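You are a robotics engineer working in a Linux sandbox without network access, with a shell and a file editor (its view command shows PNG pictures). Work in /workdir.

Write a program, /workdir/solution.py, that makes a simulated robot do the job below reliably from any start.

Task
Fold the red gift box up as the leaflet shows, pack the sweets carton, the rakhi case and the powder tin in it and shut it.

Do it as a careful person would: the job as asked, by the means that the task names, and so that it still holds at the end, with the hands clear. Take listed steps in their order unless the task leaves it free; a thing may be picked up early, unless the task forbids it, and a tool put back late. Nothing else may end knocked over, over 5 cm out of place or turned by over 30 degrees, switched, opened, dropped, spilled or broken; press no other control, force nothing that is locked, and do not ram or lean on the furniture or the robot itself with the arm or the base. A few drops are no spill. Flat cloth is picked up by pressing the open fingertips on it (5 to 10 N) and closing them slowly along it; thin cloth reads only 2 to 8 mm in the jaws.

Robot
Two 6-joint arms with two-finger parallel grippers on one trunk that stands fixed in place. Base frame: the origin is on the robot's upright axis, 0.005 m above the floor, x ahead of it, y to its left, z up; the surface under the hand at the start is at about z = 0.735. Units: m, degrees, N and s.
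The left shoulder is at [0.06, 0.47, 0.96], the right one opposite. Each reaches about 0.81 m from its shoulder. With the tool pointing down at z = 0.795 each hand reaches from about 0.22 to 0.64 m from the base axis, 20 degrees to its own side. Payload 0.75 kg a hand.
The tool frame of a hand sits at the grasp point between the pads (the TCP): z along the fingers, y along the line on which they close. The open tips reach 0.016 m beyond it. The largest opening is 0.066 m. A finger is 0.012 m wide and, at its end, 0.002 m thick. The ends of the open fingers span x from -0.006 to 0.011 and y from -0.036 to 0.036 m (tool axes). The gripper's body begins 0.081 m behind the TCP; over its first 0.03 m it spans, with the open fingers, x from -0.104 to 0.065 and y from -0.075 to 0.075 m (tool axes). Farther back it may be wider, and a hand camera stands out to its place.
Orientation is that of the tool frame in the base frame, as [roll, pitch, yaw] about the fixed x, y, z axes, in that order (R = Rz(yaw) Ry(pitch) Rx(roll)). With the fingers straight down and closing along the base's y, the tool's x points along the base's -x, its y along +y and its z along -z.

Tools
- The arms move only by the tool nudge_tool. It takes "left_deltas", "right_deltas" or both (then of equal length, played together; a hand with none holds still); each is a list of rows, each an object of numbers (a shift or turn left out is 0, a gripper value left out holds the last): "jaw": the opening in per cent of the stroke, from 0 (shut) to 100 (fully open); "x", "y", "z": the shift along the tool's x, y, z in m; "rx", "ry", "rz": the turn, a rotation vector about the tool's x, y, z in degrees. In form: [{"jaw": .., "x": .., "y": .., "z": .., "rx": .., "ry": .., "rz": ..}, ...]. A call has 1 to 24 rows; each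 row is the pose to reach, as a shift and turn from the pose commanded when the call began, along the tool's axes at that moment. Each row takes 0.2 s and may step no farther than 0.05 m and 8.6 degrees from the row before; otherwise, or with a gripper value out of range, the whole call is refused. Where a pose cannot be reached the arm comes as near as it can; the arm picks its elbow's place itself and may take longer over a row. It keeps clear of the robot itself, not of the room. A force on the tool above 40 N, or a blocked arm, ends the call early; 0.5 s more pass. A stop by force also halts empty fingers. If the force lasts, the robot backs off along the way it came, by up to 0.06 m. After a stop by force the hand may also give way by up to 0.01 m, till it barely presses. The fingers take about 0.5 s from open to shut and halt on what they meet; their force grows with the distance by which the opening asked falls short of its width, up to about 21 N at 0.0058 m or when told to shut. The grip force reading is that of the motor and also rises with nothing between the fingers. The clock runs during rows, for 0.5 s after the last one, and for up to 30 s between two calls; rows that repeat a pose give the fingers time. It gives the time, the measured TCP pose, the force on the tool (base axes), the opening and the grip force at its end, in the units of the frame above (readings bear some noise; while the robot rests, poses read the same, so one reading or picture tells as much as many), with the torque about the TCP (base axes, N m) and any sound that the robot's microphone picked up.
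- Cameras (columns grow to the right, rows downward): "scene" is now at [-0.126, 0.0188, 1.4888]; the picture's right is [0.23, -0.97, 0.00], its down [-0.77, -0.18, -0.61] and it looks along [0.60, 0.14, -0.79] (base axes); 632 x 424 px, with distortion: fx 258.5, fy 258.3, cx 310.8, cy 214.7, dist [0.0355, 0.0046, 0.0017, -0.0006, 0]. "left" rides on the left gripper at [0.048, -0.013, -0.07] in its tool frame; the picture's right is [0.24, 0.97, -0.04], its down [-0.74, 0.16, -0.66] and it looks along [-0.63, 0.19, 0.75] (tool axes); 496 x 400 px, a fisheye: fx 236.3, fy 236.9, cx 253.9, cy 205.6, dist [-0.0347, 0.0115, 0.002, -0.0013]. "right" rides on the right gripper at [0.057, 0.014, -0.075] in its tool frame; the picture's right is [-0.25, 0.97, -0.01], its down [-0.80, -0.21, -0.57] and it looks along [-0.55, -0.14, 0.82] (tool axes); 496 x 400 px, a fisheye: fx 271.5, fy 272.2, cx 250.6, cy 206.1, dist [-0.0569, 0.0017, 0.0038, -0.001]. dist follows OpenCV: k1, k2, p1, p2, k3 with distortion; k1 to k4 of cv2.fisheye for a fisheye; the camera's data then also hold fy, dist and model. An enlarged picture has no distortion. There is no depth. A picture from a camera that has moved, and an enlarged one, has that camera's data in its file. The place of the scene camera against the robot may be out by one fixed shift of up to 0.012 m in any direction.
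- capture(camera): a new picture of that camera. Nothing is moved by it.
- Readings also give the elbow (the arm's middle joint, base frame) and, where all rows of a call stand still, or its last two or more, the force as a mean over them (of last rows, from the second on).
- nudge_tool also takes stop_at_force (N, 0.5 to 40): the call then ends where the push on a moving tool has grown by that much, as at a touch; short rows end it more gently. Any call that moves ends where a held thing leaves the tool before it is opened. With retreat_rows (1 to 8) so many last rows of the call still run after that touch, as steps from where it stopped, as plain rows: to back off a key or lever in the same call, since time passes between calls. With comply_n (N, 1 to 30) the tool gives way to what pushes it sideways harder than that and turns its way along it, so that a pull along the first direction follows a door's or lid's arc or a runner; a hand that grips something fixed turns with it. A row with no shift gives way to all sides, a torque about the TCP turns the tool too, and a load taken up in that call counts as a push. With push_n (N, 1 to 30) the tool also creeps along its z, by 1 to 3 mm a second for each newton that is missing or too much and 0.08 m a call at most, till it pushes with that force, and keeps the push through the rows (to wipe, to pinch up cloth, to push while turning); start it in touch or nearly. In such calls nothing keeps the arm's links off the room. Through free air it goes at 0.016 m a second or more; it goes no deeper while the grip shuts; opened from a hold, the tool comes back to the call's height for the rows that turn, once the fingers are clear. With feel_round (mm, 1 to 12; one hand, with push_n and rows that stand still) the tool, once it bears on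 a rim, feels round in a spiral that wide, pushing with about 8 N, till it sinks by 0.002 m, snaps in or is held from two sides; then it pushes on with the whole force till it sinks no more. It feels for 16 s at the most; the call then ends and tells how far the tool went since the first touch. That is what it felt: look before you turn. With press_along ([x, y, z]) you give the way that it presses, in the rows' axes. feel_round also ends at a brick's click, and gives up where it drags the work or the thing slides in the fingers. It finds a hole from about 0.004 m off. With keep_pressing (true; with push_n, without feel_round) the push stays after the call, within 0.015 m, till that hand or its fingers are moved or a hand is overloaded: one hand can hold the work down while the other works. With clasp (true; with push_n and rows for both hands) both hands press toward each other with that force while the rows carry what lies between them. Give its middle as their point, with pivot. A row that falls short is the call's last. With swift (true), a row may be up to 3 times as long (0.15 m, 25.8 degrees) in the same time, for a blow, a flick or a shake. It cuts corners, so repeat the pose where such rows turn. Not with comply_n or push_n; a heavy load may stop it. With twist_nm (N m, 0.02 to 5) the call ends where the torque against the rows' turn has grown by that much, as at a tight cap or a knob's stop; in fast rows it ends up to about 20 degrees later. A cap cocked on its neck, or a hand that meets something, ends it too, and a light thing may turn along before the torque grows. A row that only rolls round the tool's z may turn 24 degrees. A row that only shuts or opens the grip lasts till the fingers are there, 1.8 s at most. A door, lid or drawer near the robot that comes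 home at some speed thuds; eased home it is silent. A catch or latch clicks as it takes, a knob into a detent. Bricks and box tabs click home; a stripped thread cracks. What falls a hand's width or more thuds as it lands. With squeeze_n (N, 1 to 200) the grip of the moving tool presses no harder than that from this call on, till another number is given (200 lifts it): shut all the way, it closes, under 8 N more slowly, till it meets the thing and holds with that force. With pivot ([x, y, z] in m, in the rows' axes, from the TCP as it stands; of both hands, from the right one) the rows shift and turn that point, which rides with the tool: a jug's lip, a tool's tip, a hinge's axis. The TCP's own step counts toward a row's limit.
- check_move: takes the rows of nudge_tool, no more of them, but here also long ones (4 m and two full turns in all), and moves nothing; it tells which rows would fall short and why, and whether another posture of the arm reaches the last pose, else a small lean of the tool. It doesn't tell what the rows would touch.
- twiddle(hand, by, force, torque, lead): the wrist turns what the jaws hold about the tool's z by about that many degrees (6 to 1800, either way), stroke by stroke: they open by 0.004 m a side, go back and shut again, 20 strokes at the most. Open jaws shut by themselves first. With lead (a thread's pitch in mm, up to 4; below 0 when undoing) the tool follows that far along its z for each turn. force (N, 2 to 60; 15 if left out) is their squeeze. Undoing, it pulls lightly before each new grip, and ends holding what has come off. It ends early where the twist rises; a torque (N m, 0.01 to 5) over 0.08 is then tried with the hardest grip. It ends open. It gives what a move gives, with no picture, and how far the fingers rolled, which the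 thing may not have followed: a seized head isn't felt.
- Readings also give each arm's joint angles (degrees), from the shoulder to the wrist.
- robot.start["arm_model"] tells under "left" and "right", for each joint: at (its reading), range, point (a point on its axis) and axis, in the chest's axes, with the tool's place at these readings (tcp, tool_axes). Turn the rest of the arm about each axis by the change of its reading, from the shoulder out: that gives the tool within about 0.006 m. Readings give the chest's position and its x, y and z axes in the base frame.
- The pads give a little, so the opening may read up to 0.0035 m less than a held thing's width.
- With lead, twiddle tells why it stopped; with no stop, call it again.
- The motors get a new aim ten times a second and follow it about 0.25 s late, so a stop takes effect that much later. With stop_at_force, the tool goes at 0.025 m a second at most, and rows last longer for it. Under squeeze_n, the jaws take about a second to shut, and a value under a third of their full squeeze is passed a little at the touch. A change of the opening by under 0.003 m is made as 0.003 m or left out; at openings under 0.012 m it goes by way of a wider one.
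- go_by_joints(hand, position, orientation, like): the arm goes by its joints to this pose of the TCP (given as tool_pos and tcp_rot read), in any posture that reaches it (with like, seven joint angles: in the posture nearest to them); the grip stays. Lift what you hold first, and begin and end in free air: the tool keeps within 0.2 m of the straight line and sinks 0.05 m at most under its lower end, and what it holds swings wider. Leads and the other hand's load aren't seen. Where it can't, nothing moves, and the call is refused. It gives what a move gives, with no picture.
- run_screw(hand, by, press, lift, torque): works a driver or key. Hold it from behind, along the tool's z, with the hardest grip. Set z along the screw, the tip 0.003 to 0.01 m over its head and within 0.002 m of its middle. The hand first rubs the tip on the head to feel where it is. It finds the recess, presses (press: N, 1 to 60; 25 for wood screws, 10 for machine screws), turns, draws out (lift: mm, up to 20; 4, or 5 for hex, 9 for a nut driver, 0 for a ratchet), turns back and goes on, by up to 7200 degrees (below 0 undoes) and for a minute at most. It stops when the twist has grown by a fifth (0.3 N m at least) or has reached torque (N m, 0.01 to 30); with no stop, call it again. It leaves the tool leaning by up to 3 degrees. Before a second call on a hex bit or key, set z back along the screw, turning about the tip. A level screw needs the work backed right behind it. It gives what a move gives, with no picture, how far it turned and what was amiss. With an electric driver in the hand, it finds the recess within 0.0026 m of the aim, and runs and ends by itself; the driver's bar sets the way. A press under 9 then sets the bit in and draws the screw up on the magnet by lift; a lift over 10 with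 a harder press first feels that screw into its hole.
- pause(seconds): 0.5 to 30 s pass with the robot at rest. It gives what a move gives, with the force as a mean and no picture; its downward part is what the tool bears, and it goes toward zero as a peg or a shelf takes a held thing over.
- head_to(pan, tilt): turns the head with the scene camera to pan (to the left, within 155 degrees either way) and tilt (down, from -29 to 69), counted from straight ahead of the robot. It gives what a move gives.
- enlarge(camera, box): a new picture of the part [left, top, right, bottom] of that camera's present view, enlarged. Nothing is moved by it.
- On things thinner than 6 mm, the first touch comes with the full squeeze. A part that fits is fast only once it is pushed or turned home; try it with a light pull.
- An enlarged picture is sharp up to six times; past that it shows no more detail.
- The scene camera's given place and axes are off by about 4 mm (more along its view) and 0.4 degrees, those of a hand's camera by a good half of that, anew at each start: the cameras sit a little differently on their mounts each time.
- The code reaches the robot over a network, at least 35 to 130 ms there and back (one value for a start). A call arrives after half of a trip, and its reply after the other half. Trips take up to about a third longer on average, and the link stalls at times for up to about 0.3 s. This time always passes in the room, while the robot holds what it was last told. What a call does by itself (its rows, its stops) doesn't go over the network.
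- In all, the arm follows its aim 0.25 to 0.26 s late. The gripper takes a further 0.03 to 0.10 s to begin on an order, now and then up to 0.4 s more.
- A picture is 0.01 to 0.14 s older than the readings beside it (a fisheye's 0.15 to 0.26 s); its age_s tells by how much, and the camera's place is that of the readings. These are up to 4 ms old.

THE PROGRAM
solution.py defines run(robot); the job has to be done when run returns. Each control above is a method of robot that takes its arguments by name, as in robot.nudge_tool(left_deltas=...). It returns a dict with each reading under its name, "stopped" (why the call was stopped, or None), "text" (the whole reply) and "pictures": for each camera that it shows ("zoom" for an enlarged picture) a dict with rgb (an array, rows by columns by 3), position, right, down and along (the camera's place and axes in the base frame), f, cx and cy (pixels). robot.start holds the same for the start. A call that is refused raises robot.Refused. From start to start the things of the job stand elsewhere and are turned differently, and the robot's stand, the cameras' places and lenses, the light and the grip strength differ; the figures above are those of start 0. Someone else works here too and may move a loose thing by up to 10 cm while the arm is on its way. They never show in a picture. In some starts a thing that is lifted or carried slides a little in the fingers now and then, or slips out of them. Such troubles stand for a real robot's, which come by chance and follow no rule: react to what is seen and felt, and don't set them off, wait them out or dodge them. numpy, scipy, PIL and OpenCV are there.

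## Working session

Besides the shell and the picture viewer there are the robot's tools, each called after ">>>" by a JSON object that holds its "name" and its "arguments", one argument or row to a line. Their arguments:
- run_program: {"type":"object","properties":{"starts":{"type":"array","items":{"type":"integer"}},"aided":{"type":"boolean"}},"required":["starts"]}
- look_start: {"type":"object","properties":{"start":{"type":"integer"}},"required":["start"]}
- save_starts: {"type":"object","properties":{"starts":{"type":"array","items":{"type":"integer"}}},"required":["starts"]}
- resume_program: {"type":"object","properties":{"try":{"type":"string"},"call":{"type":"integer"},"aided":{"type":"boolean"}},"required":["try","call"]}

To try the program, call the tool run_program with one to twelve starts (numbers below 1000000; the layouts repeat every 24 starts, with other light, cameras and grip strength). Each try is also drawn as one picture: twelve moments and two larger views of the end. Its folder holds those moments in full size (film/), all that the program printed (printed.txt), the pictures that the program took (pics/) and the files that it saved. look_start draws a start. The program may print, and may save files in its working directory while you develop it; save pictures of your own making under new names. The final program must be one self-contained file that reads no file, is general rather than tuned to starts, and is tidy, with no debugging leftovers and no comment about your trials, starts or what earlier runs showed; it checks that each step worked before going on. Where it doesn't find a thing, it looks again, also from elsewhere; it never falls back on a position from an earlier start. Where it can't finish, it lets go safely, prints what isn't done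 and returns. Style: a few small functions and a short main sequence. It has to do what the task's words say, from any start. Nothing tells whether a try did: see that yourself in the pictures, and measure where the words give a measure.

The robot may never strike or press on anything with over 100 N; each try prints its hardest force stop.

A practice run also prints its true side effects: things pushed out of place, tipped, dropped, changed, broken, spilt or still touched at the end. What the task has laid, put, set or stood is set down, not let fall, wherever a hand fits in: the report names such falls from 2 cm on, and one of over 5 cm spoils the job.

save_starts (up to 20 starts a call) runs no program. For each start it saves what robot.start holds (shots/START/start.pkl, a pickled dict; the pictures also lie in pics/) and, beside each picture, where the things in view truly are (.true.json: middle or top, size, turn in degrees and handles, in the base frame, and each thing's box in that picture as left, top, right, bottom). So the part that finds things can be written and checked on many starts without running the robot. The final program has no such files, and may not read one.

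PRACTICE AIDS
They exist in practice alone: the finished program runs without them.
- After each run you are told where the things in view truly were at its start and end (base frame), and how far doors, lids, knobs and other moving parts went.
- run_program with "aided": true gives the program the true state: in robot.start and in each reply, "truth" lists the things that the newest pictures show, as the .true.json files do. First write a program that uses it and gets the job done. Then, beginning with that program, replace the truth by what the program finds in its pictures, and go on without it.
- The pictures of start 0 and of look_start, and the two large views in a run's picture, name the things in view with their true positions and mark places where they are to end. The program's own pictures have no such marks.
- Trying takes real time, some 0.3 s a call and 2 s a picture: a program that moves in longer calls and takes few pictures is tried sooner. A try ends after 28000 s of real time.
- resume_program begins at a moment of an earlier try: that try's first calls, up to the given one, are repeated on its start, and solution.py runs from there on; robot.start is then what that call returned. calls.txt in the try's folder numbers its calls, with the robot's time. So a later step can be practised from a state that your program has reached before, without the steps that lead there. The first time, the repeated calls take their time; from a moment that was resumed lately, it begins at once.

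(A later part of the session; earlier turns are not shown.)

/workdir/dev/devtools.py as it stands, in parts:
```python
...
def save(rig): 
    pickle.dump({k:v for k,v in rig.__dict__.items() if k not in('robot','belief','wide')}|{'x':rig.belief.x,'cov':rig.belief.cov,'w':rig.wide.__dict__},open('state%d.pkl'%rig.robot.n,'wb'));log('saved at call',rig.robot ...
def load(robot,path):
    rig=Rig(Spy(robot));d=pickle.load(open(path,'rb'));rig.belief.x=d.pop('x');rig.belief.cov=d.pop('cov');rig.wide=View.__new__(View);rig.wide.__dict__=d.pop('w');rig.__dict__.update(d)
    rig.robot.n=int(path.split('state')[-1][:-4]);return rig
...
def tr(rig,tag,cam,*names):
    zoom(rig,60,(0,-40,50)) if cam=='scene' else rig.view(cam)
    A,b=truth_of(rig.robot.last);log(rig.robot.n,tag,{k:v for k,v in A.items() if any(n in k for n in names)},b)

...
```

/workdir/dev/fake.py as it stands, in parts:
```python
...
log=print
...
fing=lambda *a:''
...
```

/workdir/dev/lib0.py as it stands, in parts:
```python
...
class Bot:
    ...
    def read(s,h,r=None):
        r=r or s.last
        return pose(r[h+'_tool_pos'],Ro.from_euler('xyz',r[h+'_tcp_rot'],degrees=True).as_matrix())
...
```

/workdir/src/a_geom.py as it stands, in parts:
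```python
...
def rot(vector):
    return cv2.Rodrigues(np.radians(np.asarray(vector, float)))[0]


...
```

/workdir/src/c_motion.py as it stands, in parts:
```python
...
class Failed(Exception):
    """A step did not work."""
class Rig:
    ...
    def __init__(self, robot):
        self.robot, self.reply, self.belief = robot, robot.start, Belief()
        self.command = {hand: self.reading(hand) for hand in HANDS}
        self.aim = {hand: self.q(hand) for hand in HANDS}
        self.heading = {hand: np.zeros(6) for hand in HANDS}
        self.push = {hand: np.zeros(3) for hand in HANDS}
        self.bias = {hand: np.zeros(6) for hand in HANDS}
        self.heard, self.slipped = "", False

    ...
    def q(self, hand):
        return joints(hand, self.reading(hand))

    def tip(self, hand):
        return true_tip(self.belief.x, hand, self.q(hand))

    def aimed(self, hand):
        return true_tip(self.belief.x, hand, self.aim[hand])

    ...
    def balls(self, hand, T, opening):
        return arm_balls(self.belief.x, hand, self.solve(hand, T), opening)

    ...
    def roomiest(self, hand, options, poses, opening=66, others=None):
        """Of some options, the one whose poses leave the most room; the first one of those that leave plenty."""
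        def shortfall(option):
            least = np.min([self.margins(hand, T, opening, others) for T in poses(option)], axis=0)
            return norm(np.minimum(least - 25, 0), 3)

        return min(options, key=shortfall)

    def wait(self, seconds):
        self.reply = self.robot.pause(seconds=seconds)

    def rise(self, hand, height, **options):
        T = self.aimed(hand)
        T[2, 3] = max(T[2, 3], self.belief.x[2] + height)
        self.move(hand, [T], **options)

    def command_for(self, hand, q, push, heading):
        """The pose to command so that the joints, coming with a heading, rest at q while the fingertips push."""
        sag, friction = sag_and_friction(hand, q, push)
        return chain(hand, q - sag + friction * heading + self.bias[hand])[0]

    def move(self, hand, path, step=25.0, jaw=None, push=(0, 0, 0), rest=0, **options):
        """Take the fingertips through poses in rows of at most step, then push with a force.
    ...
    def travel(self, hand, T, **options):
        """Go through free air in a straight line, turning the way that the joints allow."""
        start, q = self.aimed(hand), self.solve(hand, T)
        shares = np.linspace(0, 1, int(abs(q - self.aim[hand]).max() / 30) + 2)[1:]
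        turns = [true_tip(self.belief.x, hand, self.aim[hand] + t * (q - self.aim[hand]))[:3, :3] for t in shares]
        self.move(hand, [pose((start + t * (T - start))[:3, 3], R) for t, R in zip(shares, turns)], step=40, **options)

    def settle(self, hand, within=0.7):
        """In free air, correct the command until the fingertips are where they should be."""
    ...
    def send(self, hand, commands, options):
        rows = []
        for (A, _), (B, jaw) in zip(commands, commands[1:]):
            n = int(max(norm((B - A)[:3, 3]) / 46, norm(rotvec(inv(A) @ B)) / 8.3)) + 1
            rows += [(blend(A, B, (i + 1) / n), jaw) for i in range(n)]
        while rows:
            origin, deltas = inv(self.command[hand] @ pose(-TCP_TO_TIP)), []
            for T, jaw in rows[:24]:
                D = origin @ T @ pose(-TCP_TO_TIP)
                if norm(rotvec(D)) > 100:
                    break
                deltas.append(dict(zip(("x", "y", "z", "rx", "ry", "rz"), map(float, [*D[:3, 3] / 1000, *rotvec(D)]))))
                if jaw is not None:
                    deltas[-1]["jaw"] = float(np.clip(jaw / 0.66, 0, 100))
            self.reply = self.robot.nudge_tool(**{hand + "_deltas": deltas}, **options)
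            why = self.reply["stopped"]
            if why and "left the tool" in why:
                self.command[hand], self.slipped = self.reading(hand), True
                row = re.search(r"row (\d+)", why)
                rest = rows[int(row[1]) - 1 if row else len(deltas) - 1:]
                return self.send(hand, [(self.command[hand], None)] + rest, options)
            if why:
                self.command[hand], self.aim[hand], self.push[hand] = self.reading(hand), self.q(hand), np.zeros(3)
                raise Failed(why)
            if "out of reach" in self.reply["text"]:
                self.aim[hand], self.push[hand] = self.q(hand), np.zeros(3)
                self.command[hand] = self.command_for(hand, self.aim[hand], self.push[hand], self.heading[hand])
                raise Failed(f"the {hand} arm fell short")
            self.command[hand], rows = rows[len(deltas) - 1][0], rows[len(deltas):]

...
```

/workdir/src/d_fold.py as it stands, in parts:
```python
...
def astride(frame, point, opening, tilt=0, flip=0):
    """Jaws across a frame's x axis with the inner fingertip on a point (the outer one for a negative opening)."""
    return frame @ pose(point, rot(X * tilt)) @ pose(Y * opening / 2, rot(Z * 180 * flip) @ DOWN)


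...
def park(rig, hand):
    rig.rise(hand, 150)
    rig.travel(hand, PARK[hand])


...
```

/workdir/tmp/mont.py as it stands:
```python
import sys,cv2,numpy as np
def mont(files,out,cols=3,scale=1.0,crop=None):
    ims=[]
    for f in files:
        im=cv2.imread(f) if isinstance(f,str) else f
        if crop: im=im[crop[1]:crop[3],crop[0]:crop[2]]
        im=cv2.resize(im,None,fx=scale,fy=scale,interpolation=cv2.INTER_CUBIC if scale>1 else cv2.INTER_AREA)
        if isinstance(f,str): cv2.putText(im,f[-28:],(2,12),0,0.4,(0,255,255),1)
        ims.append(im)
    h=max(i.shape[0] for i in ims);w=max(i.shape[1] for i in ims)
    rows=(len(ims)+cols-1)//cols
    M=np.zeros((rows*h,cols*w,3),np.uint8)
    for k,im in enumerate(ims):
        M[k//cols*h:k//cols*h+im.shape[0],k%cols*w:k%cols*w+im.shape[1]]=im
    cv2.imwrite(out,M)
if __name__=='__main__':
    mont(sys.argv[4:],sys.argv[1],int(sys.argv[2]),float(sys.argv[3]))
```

>>> {"name": "resume_program", "arguments": {
  "try": "031_start0",
  "call": 268,
  "aided": true
}}

```text
start 0: the program ran to its end; ended at 485 s after 38 calls; force stops 0; side effects: gift front is still touched; gift inner is still touched; picture: runs/038_start0/film.png
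truly, at the start (base frame, m): red gift box middle [0.392, -0.141, 0.736], turned -170.0 degrees; sweets carton middle [0.325, 0.17, 0.755], turned 86.0 degrees; red gift box inside top [0.392, -0.143, 0.737], turned -170.0 degrees; rakhi case middle [0.399, 0.114, 0.754], turned 105.0 degrees; powder tin middle [0.504, 0.105, 0.755], turned 9.0 degrees; small project board middle [0.41, 0.135, 0.741], turned 84.0 degrees; red gift box back wall middle [0.41, -0.241, 0.736], turned to 0.0 degrees (shut 90.0, open 0.0); red gift box inner wall middle [0.364, 0.013, 0.736], turned to -0.0 degrees (shut 90.0, open 0.0); red gift box lid middle [0.427, -0.336, 0.736], turned to -0.0 degrees (shut 90.0, open 0.0); red gift box wall top middle [0.369, -0.014, 0.736], turned to -0.1 degrees (shut 90.0, open 0.0); red gift box left back ear middle [0.524, -0.219, 0.736], turned to 0.0 degrees (shut 90.0, open 0.0); red gift box right back ear middle [0.295, -0.26, 0.736], turned to 0.0 degrees (shut 90.0, open 0.0); red gift box front wall middle [0.374, -0.042, 0.736], turned to 0.0 degrees (shut 90.0, open 0.0); red gift box left side middle [0.507, -0.121, 0.736], turned to 0.1 degrees (shut 90.0, open 0.0); red gift box left lid wing middle [0.533, -0.321, 0.736], turned to 0.0 degrees (shut 90.0, open 0.0); red gift box right side middle [0.277, -0.162, 0.736], turned to -0.0 degrees (shut 90.0, open 0.0)
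truly, at the end (base frame, m): red gift box middle [0.388, -0.205, 0.736], turned -179.0 degrees; sweets carton middle [0.323, 0.169, 0.754], turned 84.0 degrees; red gift box inside top [0.388, -0.206, 0.737], turned -179.0 degrees; rakhi case middle [0.395, 0.112, 0.753], turned 103.0 degrees; powder tin middle [0.5, 0.103, 0.753], turned 8.0 degrees; red gift box right front ear middle [0.322, -0.134, 0.765], turned to 89.6 degrees (shut 90.0, open 0.0); red gift box wall top middle [0.387, -0.131, 0.79], turned to 7.5 degrees (shut 90.0, open 0.0); red gift box inner wall middle [0.387, -0.155, 0.783], turned to 105.4 degrees (shut 90.0, open 0.0); red gift box front wall middle [0.387, -0.13, 0.762], turned to 89.9 degrees (shut 90.0, open 0.0); red gift box right side middle [0.295, -0.207, 0.762], turned to 83.6 degrees (shut 90.0, open 0.0); red gift box right back ear middle [0.296, -0.307, 0.761], turned to -0.5 degrees (shut 90.0, open 0.0); red gift box back wall middle [0.39, -0.306, 0.736], turned to -0.0 degrees (shut 90.0, open 0.0); red gift box left back ear middle [0.485, -0.303, 0.761], turned to -1.2 degrees (shut 90.0, open 0.0); red gift box left side middle [0.482, -0.203, 0.762], turned to 83.6 degrees (shut 90.0, open 0.0); red gift box lid middle [0.392, -0.403, 0.736], turned to 0.0 degrees (shut 90.0, open 0.0); red gift box right lid wing middle [0.285, -0.408, 0.736], turned to 0.2 degrees (shut 90.0, open 0.0)
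truly, parts that move: red gift box back wall turns from 90 (shut) to 0 (open) degrees: 0 at the start, 0 to 0 on the way, -0 at the end; red gift box inner wall turns from 90 (shut) to 0 (open) degrees: -0 at the start, -9.3 to 105.4 on the way, 105.4 at the end; red gift box lid turns from 90 (shut) to 0 (open) degrees: -0 at the start, -0 to -0 on the way, 0 at the end; red gift box wall top turns from 90 (shut) to 0 (open) degrees: -0.1 at the start, -4 to 11.5 on the way, 7.5 at the end; red gift box left back ear turns from 90 (shut) to 0 (open) degrees: 0 at the start, -1.2 to 0 on the way, -1.2 at the end; red gift box right back ear turns from 90 (shut) to 0 (open) degrees: 0 at the start, -0.5 to 0 on the way, -0.5 at the end; red gift box front wall turns from 90 (shut) to 0 (open) degrees: 0 at the start, 0 to 90.7 on the way, 89.9 at the end; red gift box left side turns from 90 (shut) to 0 (open) degrees: 0.1 at the start, 0.1 to 83.6 on the way, 83.6 at the end
```

```bash
cd /workdir && ./lg
```

```text
0
278 grip {inner 43.8, rim 2.4, front 3.3, nfe 82.8, ns 85.6, ffe 83.5, fs 81.6} ([0.389, -0.205, 0.736], 1.0, 0)
[-47. 149.2 23.3] [-47. 148.1 24.2] w1.4 F9.6 [ 6 -9 -2]
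280 35 {inner 23.5, rim -1.2, front 29.4, nfe 82.8, ns 85.6, ffe 83.5, fs 81.6} ([0.388, -0.204, 0.736], 1.0, 0)
[-48.2 142. 48.5] [-48.2 140.9 49.4] w1.4 F13.2 [ 1 -1 -10]
282 70 {inner -8.5, rim -4.0, nfe 85.7, front 65.5, ns 83.6, ffe 84.6, fs 81.1} ([0.388, -0.204, 0.736], 1.0, 0)
[-48. 115.5 72.7] [-48. 114.4 73.6] w1.4 F12.4 [-8 14 2]
287 out {inner 7.1, ns 83.6, rim -0.3, front 34.7, nfe 83.2, fs 80.9} ([0.388, -0.204, 0.736], 1.0, 0)
saved at call 287
290 (55, 75, 30) {inner 17.1, rim 2.5, nfe 83.7, front 55.9, ns 83.3, ffe 83.9, fs 80.9} ([0.388, -0.204, 0.736], 1.0, 0)
[-46.7 140.7 55.2] [-46.6 117.3 74.7] w30.4 F0.0 [-8 11 4]
292 (72, 100, 40) {inner 24.3, rim 4.5, nfe 86.3, front 71.6, ns 82.3, ffe 85.7, fs 80.3} ([0.388, -0.204, 0.736], 1.0, 0)
[-45.5 111.8 74. ] [-45.4 88.5 93.5] w30.4 F0.0 [-8 14 2]
294 (83, 130, 42) {inner 26.1, rim 4.9, nfe 89.7, front 89.9, ns 82.1, ffe 89.8, fs 79.9} ([0.388, -0.204, 0.736], 1.0, 0)
[-45.5 81.2 70.2] [-45.4 57.8 89.6] w30.4 F0.1 [-8 15 2]
296 (85, 160, 38) {inner 49.8, rim 9.0, nfe 90.6, front 90.3, ns 82.1, ffe 91.1, fs 80.4} ([0.388, -0.204, 0.736], 1.0, 0)
[-45.7 77.2 48. ] [-45.5 44.3 76.4] w43.4 F1.0 [-7 11 6]
298 (86, 180, 34) {nfe 90.8, rim 11.5, inner 63.0, front 90.3, ns 82.1, ffe 91.2, fs 81.2} ([0.388, -0.204, 0.736], 1.0, 0)
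[-45.8 76. 38.2] [-45.6 43.1 67. ] w43.7 F0.8 [-4 6 6]
300 (87, 200, 30) {nfe 92.0, rim 11.5, inner 81.5, front 90.7, ns 82.0, ffe 92.1, fs 82.0} ([0.388, -0.204, 0.736], 1.0, 0)
[-45.3 75.5 31.5] [-45.3 47.3 56.1] w37.4 F1.7 [ 2 -2 7]
302 (87, 220, 27) {nfe 89.6, rim 8.4, inner 96.3, front 89.7, ns 82.8, ffe 89.6, fs 82.8} ([0.388, -0.204, 0.736], 1.0, 0)
[-45.5 76.1 33.2] [-45.5 54. 52.6] w29.4 F5.2 [ 9 -13 -1]
304 (87, 235, 25) {nfe 89.6, rim 7.6, inner 101.1, front 89.9, ns 83.1, ffe 89.6, fs 83.1} ([0.388, -0.204, 0.736], 1.0, 0)
[-45.2 76. 37. ] [-45.1 58.1 52.7] w23.8 F8.8 [ 8 -14 0]
saved at call 304
306 free {nfe 89.6, rim 7.5, inner 105.4, front 89.9, ns 83.6, ffe 89.6, fs 83.6} ([0.388, -0.205, 0.736], 1.0, 0)
saved at call 306
```

```bash
cd /workdir
cat > dev/e3.py <<'EOF'
def run(robot):
    rig=load(robot,'/workdir/runs/038_start0/state306.pkl');h='right';B=rig.belief.box;N=('front','rim','inner','side')
    def pt(x,t,r,off=1): return np.array([x,73,57])+rot(X*t)@[0,r,-off]
    def at(p,w,way=None): return astride(B,p,w,0,flip if way is None else way)
    def up(p,w): return astride(B,p,w,-40,0)
    o=rig.balls('left',rig.aimed('left'),30)
    flip=rig.roomiest(h,(0,1),lambda way:[at((50,35,30),50,way)],50,o);log(flip)
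    rig.travel(h,at((50,36,90),50),jaw=50);rig.move(h,[at(pt(50,200,38),50),at(pt(50,222,38),42)],jaw=[50,42],step=8);tr(rig,'r','right',*N);log(fing(rig,h))
    rig.move('left',[up((-50,50,60),45),up((-50,90,100),45)],jaw=[45,45]);park(rig,'left')
    for t,w in((240,28),(255,16),(265,8),(270,0)):
        p=pt(50,t,38);p[1]=min(p[1],73-w/2)
        rig.move(h,[at(p,w)],step=5,jaw=[w],rest=2);tr(rig,t,h,*N);log(fing(rig,h))
    save(rig);rig.wait(5);tr(rig,'pinched','scene',*N)
    for z in(15,11):
        rig.move(h,[at((50,73,z),0)],step=2,rest=2);tr(rig,z,h,*N);log(fing(rig,h))
    save(rig)
    rig.move(h,[at((50,73,19),0)],jaw=30,rest=2);tr(rig,'open','scene',*N);log(fing(rig,h));save(rig)
EOF
./mk dev/e3.py; python3 dev/fake.py | grep .
```

```text
0
  tight right 2 arm line ['run813', 'travel512'] [50. 61. 90.] [40.8 36.6 78.2  0.4 64.1 38. ]
  tight right -29 arm line ['<module>25', 'run813'] [50.  65.1 32.3] [41.1 42.6 79.3  0.4 56.9 38.4]
  tight left -28 arm line ['<module>25', 'run814'] [-50.  107.2  85.5] [-57.4  43.7  76.1 -40.8  30.  -27.5]
time 24.8
```

>>> {"name": "resume_program", "arguments": {
  "try": "038_start0",
  "call": 306,
  "aided": true
}}

```text
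start 0: the program ran to its end; ended at 515 s after 23 calls; force stops 0; side effects: gift front is still touched; gift inner is still touched; picture: runs/039_start0/film.png
truly, at the start (base frame, m): red gift box middle [0.392, -0.141, 0.736], turned -170.0 degrees; sweets carton middle [0.325, 0.17, 0.755], turned 86.0 degrees; red gift box inside top [0.392, -0.143, 0.737], turned -170.0 degrees; rakhi case middle [0.399, 0.114, 0.754], turned 105.0 degrees; powder tin middle [0.504, 0.105, 0.755], turned 9.0 degrees; small project board middle [0.41, 0.135, 0.741], turned 84.0 degrees; red gift box back wall middle [0.41, -0.241, 0.736], turned to 0.0 degrees (shut 90.0, open 0.0); red gift box inner wall middle [0.364, 0.013, 0.736], turned to -0.0 degrees (shut 90.0, open 0.0); red gift box lid middle [0.427, -0.336, 0.736], turned to -0.0 degrees (shut 90.0, open 0.0); red gift box wall top middle [0.369, -0.014, 0.736], turned to -0.1 degrees (shut 90.0, open 0.0); red gift box left back ear middle [0.524, -0.219, 0.736], turned to 0.0 degrees (shut 90.0, open 0.0); red gift box right back ear middle [0.295, -0.26, 0.736], turned to 0.0 degrees (shut 90.0, open 0.0); red gift box front wall middle [0.374, -0.042, 0.736], turned to 0.0 degrees (shut 90.0, open 0.0); red gift box left side middle [0.507, -0.121, 0.736], turned to 0.1 degrees (shut 90.0, open 0.0); red gift box left lid wing middle [0.533, -0.321, 0.736], turned to 0.0 degrees (shut 90.0, open 0.0); red gift box right side middle [0.277, -0.162, 0.736], turned to -0.0 degrees (shut 90.0, open 0.0)
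truly, at the end (base frame, m): red gift box middle [0.391, -0.188, 0.738], turned -179.0 degrees; sweets carton middle [0.323, 0.169, 0.754], turned 84.0 degrees; red gift box inside top [0.391, -0.189, 0.739], turned -179.0 degrees; rakhi case middle [0.395, 0.112, 0.753], turned 103.0 degrees; powder tin middle [0.5, 0.103, 0.753], turned 8.0 degrees; red gift box left front ear middle [0.453, -0.115, 0.767], turned to 89.5 degrees (shut 90.0, open 0.0); red gift box inner wall middle [0.39, -0.132, 0.776], turned to 106.4 degrees (shut 90.0, open 0.0); red gift box wall top middle [0.39, -0.114, 0.795], turned to 36.0 degrees (shut 90.0, open 0.0); red gift box front wall middle [0.39, -0.113, 0.767], turned to 88.1 degrees (shut 90.0, open 0.0); red gift box left side middle [0.483, -0.187, 0.764], turned to 87.9 degrees (shut 90.0, open 0.0); red gift box right front ear middle [0.327, -0.117, 0.767], turned to 89.5 degrees (shut 90.0, open 0.0); red gift box right side middle [0.299, -0.19, 0.764], turned to 87.9 degrees (shut 90.0, open 0.0); red gift box left back ear middle [0.485, -0.287, 0.761], turned to -1.2 degrees (shut 90.0, open 0.0); red gift box back wall middle [0.393, -0.288, 0.736], turned to 1.2 degrees (shut 90.0, open 0.0); red gift box right back ear middle [0.301, -0.29, 0.761], turned to -0.5 degrees (shut 90.0, open 0.0); gift box leaflet middle [0.689, -0.181, 0.868], turned -75.0 degrees
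truly, parts that move: red gift box back wall turns from 90 (shut) to 0 (open) degrees: 0 at the start, -0.2 to 1.2 on the way, 1.2 at the end; red gift box inner wall turns from 90 (shut) to 0 (open) degrees: -0 at the start, -9.3 to 128 on the way, 106.4 at the end; red gift box lid turns from 90 (shut) to 0 (open) degrees: -0 at the start, -0 to -0 on the way, 0 at the end; red gift box wall top turns from 90 (shut) to 0 (open) degrees: -0.1 at the start, -4 to 51.3 on the way, 36 at the end; red gift box left back ear turns from 90 (shut) to 0 (open) degrees: 0 at the start, -1.2 to 0 on the way, -1.2 at the end; red gift box right back ear turns from 90 (shut) to 0 (open) degrees: 0 at the start, -0.5 to 0 on the way, -0.5 at the end; red gift box front wall turns from 90 (shut) to 0 (open) degrees: 0 at the start, 0 to 90.7 on the way, 88.1 at the end; red gift box left side turns from 90 (shut) to 0 (open) degrees: 0.1 at the start, 0.1 to 88.1 on the way, 87.9 at the end
```

```bash
cd /workdir && ./lg
```

```text
0
309 r {ffe 89.6, nfe 89.6, rim 10.0, front 89.8, inner 111.7, fs 84.5, ns 84.5} ([0.392, -0.202, 0.736], 2.0, 0)
[59.1 78.9 34.8] [58.5 36.9 34.6] w42.0 F0.5 [-6 -9 6]
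314 240 {ffe 89.6, inner 118.4, rim 20.2, front 89.8, fs 85.8, nfe 89.6, ns 85.8} ([0.388, -0.199, 0.736], 2.0, 0)
[54.1 83.1 29.7] [54.2 54.4 29.5] w28.7 F1.7 [-6 -6 8]
316 255 {ffe 89.6, inner 120.6, rim 37.8, front 89.8, fs 87.1, nfe 89.6, ns 87.1} ([0.387, -0.199, 0.736], 2.0, 0)
[54.1 81.7 26.5] [54.2 64.9 26.3] w16.8 F5.3 [-5 -4 7]
 !! 317 stopped in row 3 (right hand) the held thing left the tool; the commanded pose is now the measured one
319 265 {ffe 89.9, inner 127.8, front 90.5, rim 45.7, fs 88.0, nfe 89.9, ns 88.0} ([0.388, -0.199, 0.737], 1.0, 0)
[55.4 81.3 25. ] [55.4 72.2 24.8] w9.1 F5.5 [ 1 2 -1]
321 270 {ffe 89.9, inner 126.3, front 90.5, rim 49.2, fs 88.1, nfe 89.9, ns 88.1} ([0.387, -0.201, 0.736], 1.0, 0)
[55. 79.1 23.8] [55.1 71.1 23.7] w8.0 F3.4 [ 8 7 -3]
saved at call 321
323 pinched {ffe 89.9, inner 125.9, front 90.5, rim 50.1, fs 88.1, nfe 90.0, ns 88.1} ([0.387, -0.201, 0.736], 1.0, 0)
325 15 {ffe 90.0, inner 125.6, front 90.5, rim 50.8, fs 88.1, nfe 90.0, ns 88.1} ([0.391, -0.198, 0.737], 1.0, 0)
[59. 81.9 24.9] [59. 74.6 24.7] w7.3 F2.9 [-4 -5 3]
327 11 {ffe 90.0, inner 125.5, front 90.5, rim 51.3, fs 88.1, nfe 90.0, ns 88.2} ([0.392, -0.197, 0.736], 1.0, 0)
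[60.1 82.9 23.6] [60.1 75.6 23.4] w7.3 F2.1 [-1 0 3]
saved at call 327
329 open {ffe 89.5, inner 106.4, rim 36.0, front 88.1, fs 87.9, nfe 89.5, ns 87.9} ([0.391, -0.188, 0.738], 1.0, 2)
[60.1 93.3 32.7] [60.1 65. 32. ] w28.3 F0.1 [ 8 7 -6]
saved at call 329
```

```bash
cd /workdir && tail -24 runs/039_start0/calls.txt | cut -c1-330; python3 tmp/mont.py tmp/m.png 3 0.9 $(ls runs/039_start0/pics/*.png | tail -9)
```

```text
306 485.0 s enlarge
307 486.6 s nudge_tool
308 489.9 s nudge_tool
309 490.0 s capture
310 491.4 s nudge_tool
311 492.6 s nudge_tool
312 496.0 s nudge_tool
313 497.9 s nudge_tool
314 498.0 s capture
315 499.8 s nudge_tool
316 499.9 s capture
317 501.5 s nudge_tool
318 502.8 s nudge_tool
319 502.9 s capture
320 504.1 s nudge_tool
321 504.1 s capture
322 509.7 s pause
323 509.8 s enlarge
324 511.6 s nudge_tool
325 511.6 s capture
326 513.0 s nudge_tool
327 513.1 s capture
328 515.0 s nudge_tool
329 515.1 s enlarge
```

View /workdir/tmp/m.png

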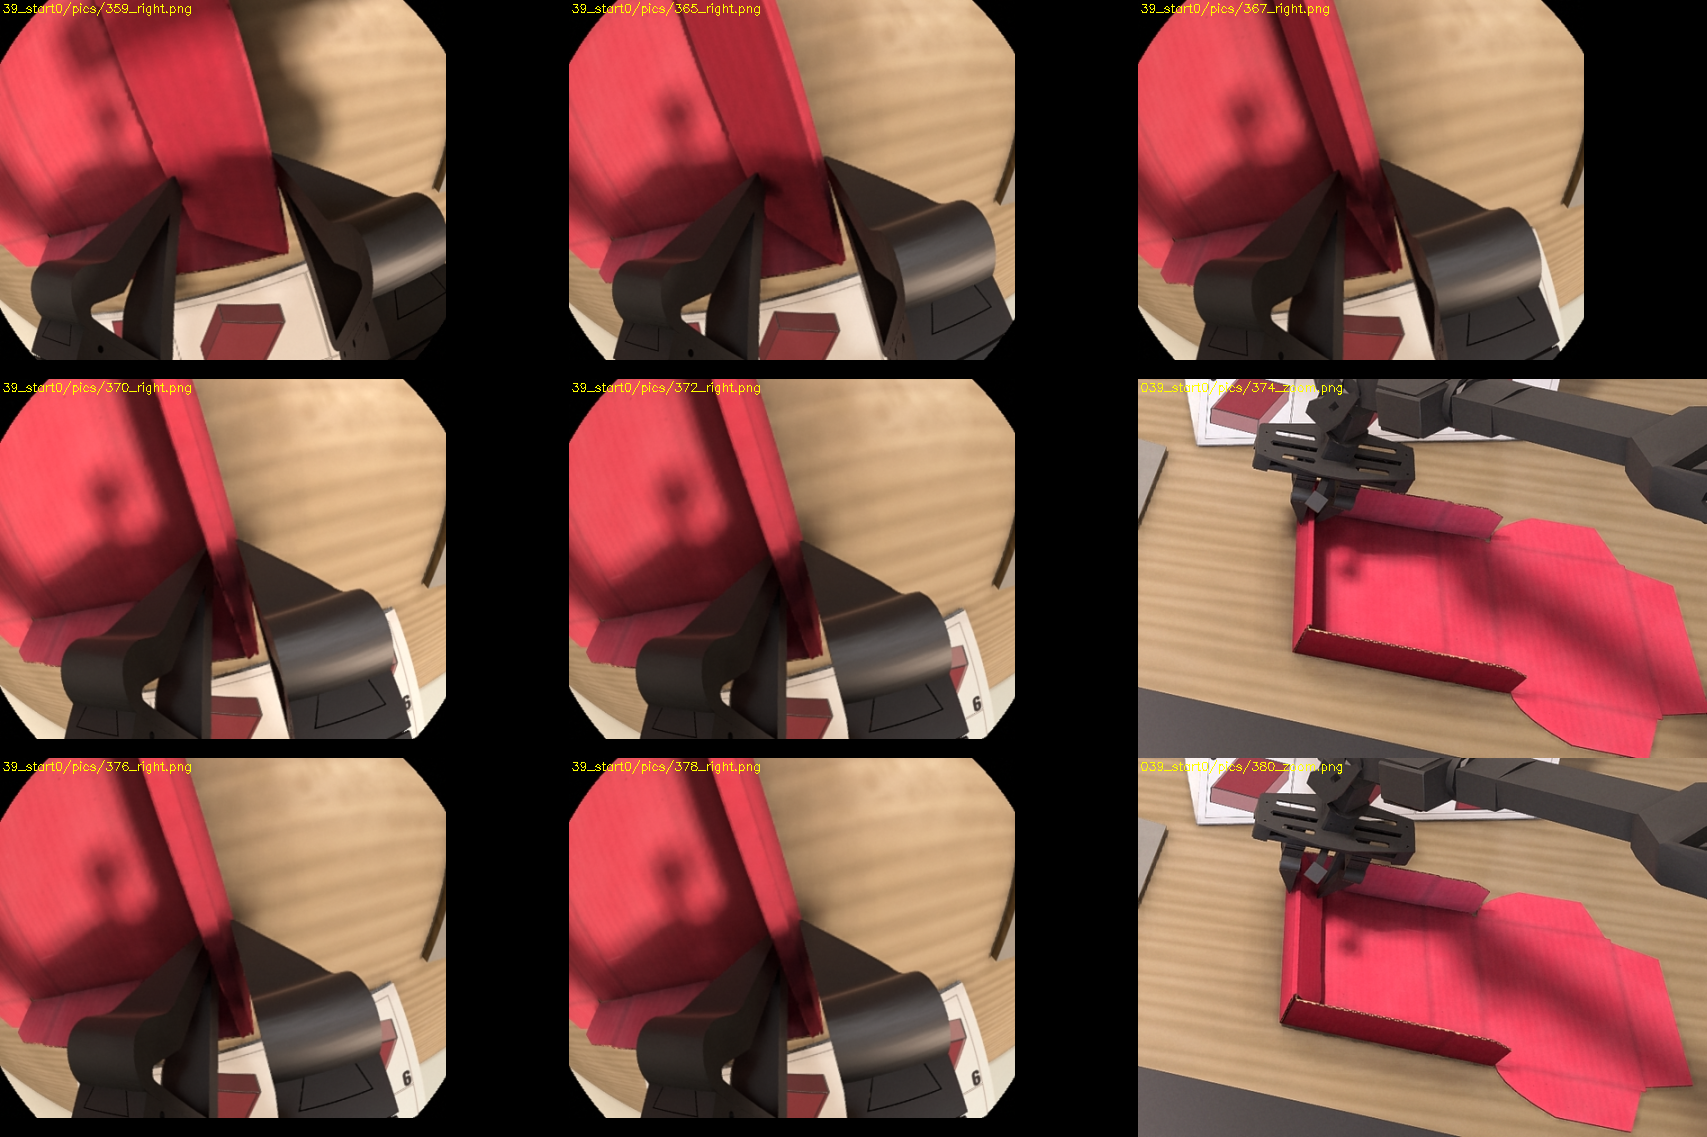

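```bash
cd /workdir && cat > dev/e3.py <<'EOF'
def run(robot):
    rig=load(robot,'/workdir/runs/039_start0/state329.pkl');h='right';N=('front','rim','inner','side');r=rig.robot
    def raw(tag,rows,**k):
        rig.reply=r.nudge_tool(right_deltas=rows,**k);log(tag,fing(rig,h));tr(rig,tag,h,*N)
    log(list(robot.start.keys()))
    c=r.check_move(right_deltas=[{'z':-0.001}]);log(list(c.keys()),c['text'])
    c=r.check_move(right_deltas=[{'z':-0.9}]);log(c['text'])
    raw('down',[{'z':.006},{'z':.012},{'z':.016}])
    raw('shut',[{'jaw':0}]*4,squeeze_n=200);log(rig.reply['text'])
    raw('d',[{'z':.004},{'z':.008}])
    raw('d',[{'z':.004},{'z':.008}])
    rig.wait(4);tr(rig,'w',h,*N)
    raw('open',[{'jaw':25}]*3)
    raw('shut',[{'jaw':0}]*4)
    save(rig)
EOF
./mk dev/e3.py
```

```text
(no output)
```

>>> {"name": "resume_program", "arguments": {
  "try": "039_start0",
  "call": 329,
  "aided": true
}}

```text
start 0: the program ran to its end; ended at 534 s after 16 calls; force stops 0; side effects: gift front is still touched; gift inner is still touched; picture: runs/040_start0/film.png
truly, at the start (base frame, m): red gift box middle [0.392, -0.141, 0.736], turned -170.0 degrees; sweets carton middle [0.325, 0.17, 0.755], turned 86.0 degrees; red gift box inside top [0.392, -0.143, 0.737], turned -170.0 degrees; rakhi case middle [0.399, 0.114, 0.754], turned 105.0 degrees; powder tin middle [0.504, 0.105, 0.755], turned 9.0 degrees; small project board middle [0.41, 0.135, 0.741], turned 84.0 degrees; red gift box back wall middle [0.41, -0.241, 0.736], turned to 0.0 degrees (shut 90.0, open 0.0); red gift box inner wall middle [0.364, 0.013, 0.736], turned to -0.0 degrees (shut 90.0, open 0.0); red gift box lid middle [0.427, -0.336, 0.736], turned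 to -0.0 degrees (shut 90.0, open 0.0); red gift box wall top middle [0.369, -0.014, 0.736], turned to -0.1 degrees (shut 90.0, open 0.0); red gift box left back ear middle [0.524, -0.219, 0.736], turned to 0.0 degrees (shut 90.0, open 0.0); red gift box right back ear middle [0.295, -0.26, 0.736], turned to 0.0 degrees (shut 90.0, open 0.0); red gift box front wall middle [0.374, -0.042, 0.736], turned to 0.0 degrees (shut 90.0, open 0.0); red gift box left side middle [0.507, -0.121, 0.736], turned to 0.1 degrees (shut 90.0, open 0.0); red gift box left lid wing middle [0.533, -0.321, 0.736], turned to 0.0 degrees (shut 90.0, open 0.0); red gift box right side middle [0.277, -0.162, 0.736], turned to -0.0 degrees (shut 90.0, open 0.0)
truly, at the end (base frame, m): red gift box middle [0.398, -0.19, 0.736], turned -179.0 degrees; sweets carton middle [0.323, 0.169, 0.754], turned 84.0 degrees; red gift box inside top [0.398, -0.191, 0.737], turned -179.0 degrees; rakhi case middle [0.395, 0.112, 0.753], turned 103.0 degrees; powder tin middle [0.5, 0.103, 0.753], turned 8.0 degrees; red gift box wall top middle [0.397, -0.118, 0.79], turned to 48.8 degrees (shut 90.0, open 0.0); red gift box inner wall middle [0.397, -0.122, 0.766], turned to 125.4 degrees (shut 90.0, open 0.0); red gift box front wall middle [0.397, -0.116, 0.762], turned to 90.4 degrees (shut 90.0, open 0.0); red gift box left side middle [0.49, -0.189, 0.762], turned to 88.1 degrees (shut 90.0, open 0.0); red gift box right front ear middle [0.335, -0.118, 0.763], turned to 89.9 degrees (shut 90.0, open 0.0); red gift box right side middle [0.306, -0.191, 0.762], turned to 88.1 degrees (shut 90.0, open 0.0); red gift box left back ear middle [0.491, -0.289, 0.762], turned to -1.1 degrees (shut 90.0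, open 0.0); red gift box back wall middle [0.399, -0.291, 0.736], turned to 0.0 degrees (shut 90.0, open 0.0); red gift box right back ear middle [0.307, -0.291, 0.762], turned to -0.5 degrees (shut 90.0, open 0.0); gift box leaflet middle [0.689, -0.181, 0.868], turned -75.0 degrees; small project board middle [0.407, 0.131, 0.74], turned 82.0 degrees
truly, parts that move: red gift box back wall turns from 90 (shut) to 0 (open) degrees: 0 at the start, -0.2 to 1.2 on the way, 0 at the end; red gift box inner wall turns from 90 (shut) to 0 (open) degrees: -0 at the start, -0 to 128 on the way, 125.4 at the end; red gift box lid turns from 90 (shut) to 0 (open) degrees: -0 at the start, -0 to 0.1 on the way, -0 at the end; red gift box wall top turns from 90 (shut) to 0 (open) degrees: -0.1 at the start, -0.1 to 55.1 on the way, 48.8 at the end; red gift box left back ear turns from 90 (shut) to 0 (open) degrees: 0 at the start, -1.2 to 0 on the way, -1.1 at the end; red gift box right back ear turns from 90 (shut) to 0 (open) degrees: 0 at the start, -0.5 to 0 on the way, -0.5 at the end; red gift box front wall turns from 90 (shut) to 0 (open) degrees: 0 at the start, 0 to 90.5 on the way, 90.4 at the end; red gift box left side turns from 90 (shut) to 0 (open) degrees: 0.1 at the start, 0.1 to 88.2 on the way, 88.1 at the end
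```

```bash
cd /workdir && ./lg
```

```text
[stopped, text, time_s, left_tool_pos, left_tcp_rot, left_force, left_moment, left_grip_width, left_grasp_force, left_joint angles, left_elbow, right_tool_pos, right_tcp_rot, right_force, right_moment, right_grip_width, right_grasp_force, right_joint angles, right_elbow, chest position, chest axes, head pan, tilt, 3.52 times; it has an f, cx and cy of its own, truth, pictures, arm_model]
[stopped, text, every row is in reach, truth, pictures] every row is in reach
 !! 331 right hand would fall short row 1 (row 1 joint 5 at its end (1 is at the shoulder); short by 0.561 m and 0.0 degrees; no clear posture reaches the last pose from here)
right hand would fall short row 1 (row 1 joint 5 at its end (1 is at the shoulder); short by 0.561 m and 0.0 degrees; no clear posture reaches the last pose from here)
down [62.9 95.4 31.1] [62.9 67.1 30. ] w28.3 F0.5 [-5 -6 4]
333 down {inner 106.4, rim 36.0, front 88.1, fs 87.9, nfe 89.5, ns 87.9} ([0.394, -0.185, 0.737], 0.0, 1)
shut [63.3 84.1 29.6] [63.3 78.8 29.4] w5.3 F21.4 [-7 -7 2]
335 shut {rim 53.3, inner 126.1, front 90.5, fs 88.0, nfe 90.0, ns 88.0} ([0.394, -0.195, 0.737], 0.0, 0)
time_s 518.9
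left_tool_pos [0.2945, 0.3987, 1.0174]
left_tcp_rot [-179.6, 1.0, 179.5]
left_force [0.2, 0.2, -1.5]
left_mean force [-0.27, 0.64, -1.65]
left_moment [-0.17, -0.17, 0.01]
left_grip_width 0.0448
left_grasp_force 0.1
left_joint angles [16.8, -21.6, 0.0, 120.0, 0.1, 80.6, 16.2]
left_elbow [0.0069, 0.4858, 1.2609]
right_tool_pos [0.4528, -0.1213, 0.7797]
right_tcp_rot [177.0, 3.3, -177.8]
right_force [-6.6, -6.7, 2.3]
right_mean force [-7.0, -6.14, 2.18]
right_moment [0.12, -0.09, -0.02]
right_grip_width 0.0053
right_grasp_force 21.4
right_joint angles [41.5, 44.4, 0.0, 76.5, 0.4, 54.7, 38.9]
right_elbow [0.249, -0.303, 1.1329]
right joints allow a turn about the tools z of [130.0, -210.0]
chest position [0.0002, -0.0001, 0.96]
chest axes [[1.0, 0.0, 0.0], [0.0, 1.0, 0.0], [0.0, 0.0, 1.0]]
head pan, tilt [13.1, 52.2]
d [64.3 85. 28.3] [64.2 79.7 28.1] w5.3 F20.7 [-8 -7 10]
337 d {rim 54.0, inner 125.4, front 90.5, fs 88.1, nfe 90.0, ns 88.1} ([0.395, -0.194, 0.736], 0.0, 0)
d [67. 87.6 27.8] [67. 82.3 27.6] w5.3 F20.8 [-10 -9 20]
339 d {rim 54.6, inner 124.9, front 90.5, fs 88.1, nfe 90.0, ns 88.1} ([0.398, -0.192, 0.736], 1.0, 0)
341 w {rim 55.1, inner 124.5, front 90.5, fs 88.2, nfe 90.0, ns 88.2} ([0.398, -0.192, 0.736], 1.0, 0)
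open [66.3 92.8 28.3] [66.3 76.1 27.6] w16.8 F1.0 [-6 -5 0]
343 open {rim 44.3, inner 115.2, front 89.4, fs 88.1, nfe 89.6, ns 88.1} ([0.398, -0.188, 0.736], 1.0, 0)
shut [67.1 89.9 28.3] [67.1 81.1 27.9] w8.8 F3.1 [4 4 1]
345 shut {rim 48.8, inner 125.4, front 90.4, fs 88.1, nfe 89.9, ns 88.1} ([0.398, -0.19, 0.736], 1.0, 0)
saved at call 345
```

```bash
cd /workdir
python3 - <<'EOF'
s=open('src/c_motion.py').read()
a=s.index('            why = self.reply["stopped"]');b=s.index('            self.command[hand], rows = rows[len(deltas) - 1][0]')
s=s[:a]+'''            why = self.reply["stopped"] or "out of reach" in self.reply["text"] and f"the {hand} arm fell short"
            if why:
                self.aim[hand], self.push[hand], self.heading[hand] = self.q(hand), np.zeros(3), np.zeros(6)
                self.command[hand] = self.command_for(hand, self.aim[hand], self.push[hand], self.heading[hand])
                self.adrift.add(hand)
                raise Failed(why)
'''+s[b:]
s=s.replace('self.heard, self.slipped = "", False','self.adrift = set()')
open('src/c_motion.py','w').write(s)
EOF
cat > dev/e3.py <<'EOF'
def run(robot):
    rig=load(robot,'/workdir/runs/038_start0/state306.pkl');h='left';B=rig.belief.box;N=('front','rim','inner','side')
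    def at(p,w,way=0): return astride(B,p,w,0,way)
    def up(p,w): return astride(B,p,w,-40,0)
    rig.move(h,[up((-50,48,52),40)],jaw=40,squeeze_n=200,step=8)
    for p in((48,44),(51,37),(54,32)):
        rig.move(h,[up((-50,*p),40)],step=6);tr(rig,p,h,*N);log(fing(rig,h))
    rig.wait(6)
    rig.move(h,[up((-50,48,50),40),up((-50,55,75),40),up((-50,110,110),40)]);tr(rig,'released','scene',*N);save(rig);park(rig,h)
    h='right'
    rig.travel(h,at((50,52,90),32),jaw=32)
    for p in((52,50),(50,38),(47,26),(46,18)):
        rig.move(h,[at((50,*p),32)],step=8);tr(rig,p,h,*N);log(fing(rig,h))
    rig.move(h,[rig.aimed(h)],jaw=7,rest=3);tr(rig,'shut',h,*N);log(fing(rig,h));save(rig)
    y=(inv(B)@rig.tip(h))[1,3];h='left'
    def press(z): return astride(B,(-50,y-14,z),0,-48,1)
    rig.travel(h,press(110),jaw=0);rig.move(h,[press(60)]);rig.settle(h,1.5)
    for f in(3,8,14,20,26):
        rig.move(h,[press(51)],step=4,push=-f*Z,rest=5);tr(rig,f,'right',*N);log(fing(rig,h))
    save(rig);tr(rig,'pressed','scene',*N)
    rig.rise(h,100);tr(rig,'left off','right',*N)
    rig.move('right',[rig.aimed('right')],jaw=32,rest=3);tr(rig,'open','scene',*N);save(rig)
EOF
./mk dev/e3.py; python3 dev/fake.py | grep .
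```

```text
  tight left 2 table line ['<module>25', 'run805'] [-50.   69.3  19.1] [-59.5  57.3  63.1 -40.2  28.4 -29.5]
  tight left 1 arm line ['run815', 'travel512'] [-50.  48. 110.] [-60.   49.2  64.6 -46.1  29.1 153.1]
  tight left -11 arm line ['<module>25', 'run815'] [-50.  48.  60.] [-60.   54.4  64.8 -53.7  25.6 161.7]
  tight left -13 arm line ['<module>25', 'run817'] [-50.  48.  51.] [-60.   55.4  64.6 -55.2  25.1 163.3]
  tight left -11 arm line ['<module>25', 'run817'] [-50.  48.  51.] [-60.   55.4  64.6 -55.2  25.1 163.3]
  tight left -12 arm line ['<module>25', 'run817'] [-50.  48.  51.] [-60.   55.4  64.6 -55.2  25.1 163.3]
  tight left -12 arm line ['<module>25', 'run817'] [-50.  48.  51.] [-60.   55.4  64.6 -55.2  25.1 163.3]
  tight left -10 arm line ['<module>25', 'run817'] [-50.  48.  51.] [-60.   55.4  64.6 -55.2  25.1 163.3]
  tight left -6 arm line ['run819', 'rise475'] [-50.  48. 100.] [-60.   50.1  64.8 -47.6  28.3 154.8]
time 44.99999999999999
```

```bash
cd /workdir && sed -i 's/at((50,/at((56,/g; s/(-50,y-14,z)/(-60,y-14,z)/' dev/e3.py && ./mk dev/e3.py; python3 dev/fake.py | grep .
```

```text
  tight left 2 table line ['<module>25', 'run805'] [-50.   69.3  19.1] [-59.5  57.3  63.1 -40.2  28.4 -29.5]
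  tight left -0 arm line ['<module>25', 'run815'] [-60.  48.  60.] [-60.9  53.4  66.8 -54.9  24.4 162.5]
  tight left -2 arm line ['<module>25', 'run817'] [-60.  48.  51.] [-60.9  54.5  66.6 -56.5  23.9 164.2]
  tight left -0 arm line ['<module>25', 'run817'] [-60.  48.  51.] [-60.9  54.5  66.6 -56.5  23.9 164.2]
  tight left -1 arm line ['<module>25', 'run817'] [-60.  48.  51.] [-60.9  54.5  66.6 -56.5  23.9 164.2]
  tight left -1 arm line ['<module>25', 'run817'] [-60.  48.  51.] [-60.9  54.5  66.6 -56.5  23.9 164.2]
  tight left 0 arm line ['<module>25', 'run817'] [-60.  48.  51.] [-60.9  54.5  66.6 -56.5  23.9 164.2]
time 44.99999999999999
```

>>> {"name": "resume_program", "arguments": {
  "try": "038_start0",
  "call": 306,
  "aided": true
}}

```text
start 0: the program ran to its end; ended at 535 s after 42 calls; force stops 0; side effects: gift inner is still touched; gift left front ear is still touched; picture: runs/041_start0/film.png
truly, at the start (base frame, m): red gift box middle [0.392, -0.141, 0.736], turned -170.0 degrees; sweets carton middle [0.325, 0.17, 0.755], turned 86.0 degrees; red gift box inside top [0.392, -0.143, 0.737], turned -170.0 degrees; rakhi case middle [0.399, 0.114, 0.754], turned 105.0 degrees; powder tin middle [0.504, 0.105, 0.755], turned 9.0 degrees; small project board middle [0.41, 0.135, 0.741], turned 84.0 degrees; red gift box back wall middle [0.41, -0.241, 0.736], turned to 0.0 degrees (shut 90.0, open 0.0); red gift box inner wall middle [0.364, 0.013, 0.736], turned to -0.0 degrees (shut 90.0, open 0.0); red gift box lid middle [0.427, -0.336, 0.736], turned to -0.0 degrees (shut 90.0, open 0.0); red gift box wall top middle [0.369, -0.014, 0.736], turned to -0.1 degrees (shut 90.0, open 0.0); red gift box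 left back ear middle [0.524, -0.219, 0.736], turned to 0.0 degrees (shut 90.0, open 0.0); red gift box right back ear middle [0.295, -0.26, 0.736], turned to 0.0 degrees (shut 90.0, open 0.0); red gift box front wall middle [0.374, -0.042, 0.736], turned to 0.0 degrees (shut 90.0, open 0.0); red gift box left side middle [0.507, -0.121, 0.736], turned to 0.1 degrees (shut 90.0, open 0.0); red gift box left lid wing middle [0.533, -0.321, 0.736], turned to 0.0 degrees (shut 90.0, open 0.0); red gift box right side middle [0.277, -0.162, 0.736], turned to -0.0 degrees (shut 90.0, open 0.0)
truly, at the end (base frame, m): red gift box middle [0.388, -0.239, 0.797], turned -176.0 degrees; sweets carton middle [0.323, 0.169, 0.754], turned 84.0 degrees; red gift box inside top [0.388, -0.238, 0.798], turned -176.0 degrees; rakhi case middle [0.395, 0.112, 0.753], turned 103.0 degrees; powder tin middle [0.5, 0.103, 0.753], turned 8.0 degrees; red gift box left front ear middle [0.457, -0.159, 0.751], turned to 74.2 degrees (shut 90.0, open 0.0); red gift box inner wall middle [0.381, -0.133, 0.761], turned to 75.1 degrees (shut 90.0, open 0.0); red gift box wall top middle [0.381, -0.141, 0.736], turned to 1.6 degrees (shut 90.0, open 0.0); red gift box front wall middle [0.383, -0.169, 0.736], turned to 54.5 degrees (shut 90.0, open 0.0); red gift box right side middle [0.293, -0.224, 0.812], turned to 83.4 degrees (shut 90.0, open 0.0); red gift box left side middle [0.487, -0.212, 0.811], turned to 69.4 degrees (shut 90.0, open 0.0); red gift box right front ear middle [0.319, -0.176, 0.752], turned to 83.4 degrees (shut 90.0, open 0.0); red gift box right back ear middle [0.297, -0.282, 0.893], turned to -0.5 degrees (shut 90.0, open 0.0); red gift box back wall middle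 [0.393, -0.298, 0.878], turned to -3.0 degrees (shut 90.0, open 0.0); red gift box left back ear middle [0.491, -0.27, 0.892], turned to -1.2 degrees (shut 90.0, open 0.0); gift box leaflet middle [0.689, -0.181, 0.868], turned -75.0 degrees
truly, parts that move: red gift box back wall turns from 90 (shut) to 0 (open) degrees: 0 at the start, -3 to 0 on the way, -3 at the end; red gift box inner wall turns from 90 (shut) to 0 (open) degrees: -0 at the start, -0 to 119.8 on the way, 75.1 at the end; red gift box lid turns from 90 (shut) to 0 (open) degrees: -0 at the start, -0.9 to -0 on the way, -0.9 at the end; red gift box wall top turns from 90 (shut) to 0 (open) degrees: -0.1 at the start, -0.9 to 13.8 on the way, 1.6 at the end; red gift box left back ear turns from 90 (shut) to 0 (open) degrees: 0 at the start, -1.2 to 0 on the way, -1.2 at the end; red gift box right back ear turns from 90 (shut) to 0 (open) degrees: 0 at the start, -0.5 to 0 on the way, -0.5 at the end; red gift box front wall turns from 90 (shut) to 0 (open) degrees: 0 at the start, 0 to 90.5 on the way, 54.5 at the end; red gift box left side turns from 90 (shut) to 0 (open) degrees: 0.1 at the start, 0.1 to 85.7 on the way, 69.4 at the end
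```

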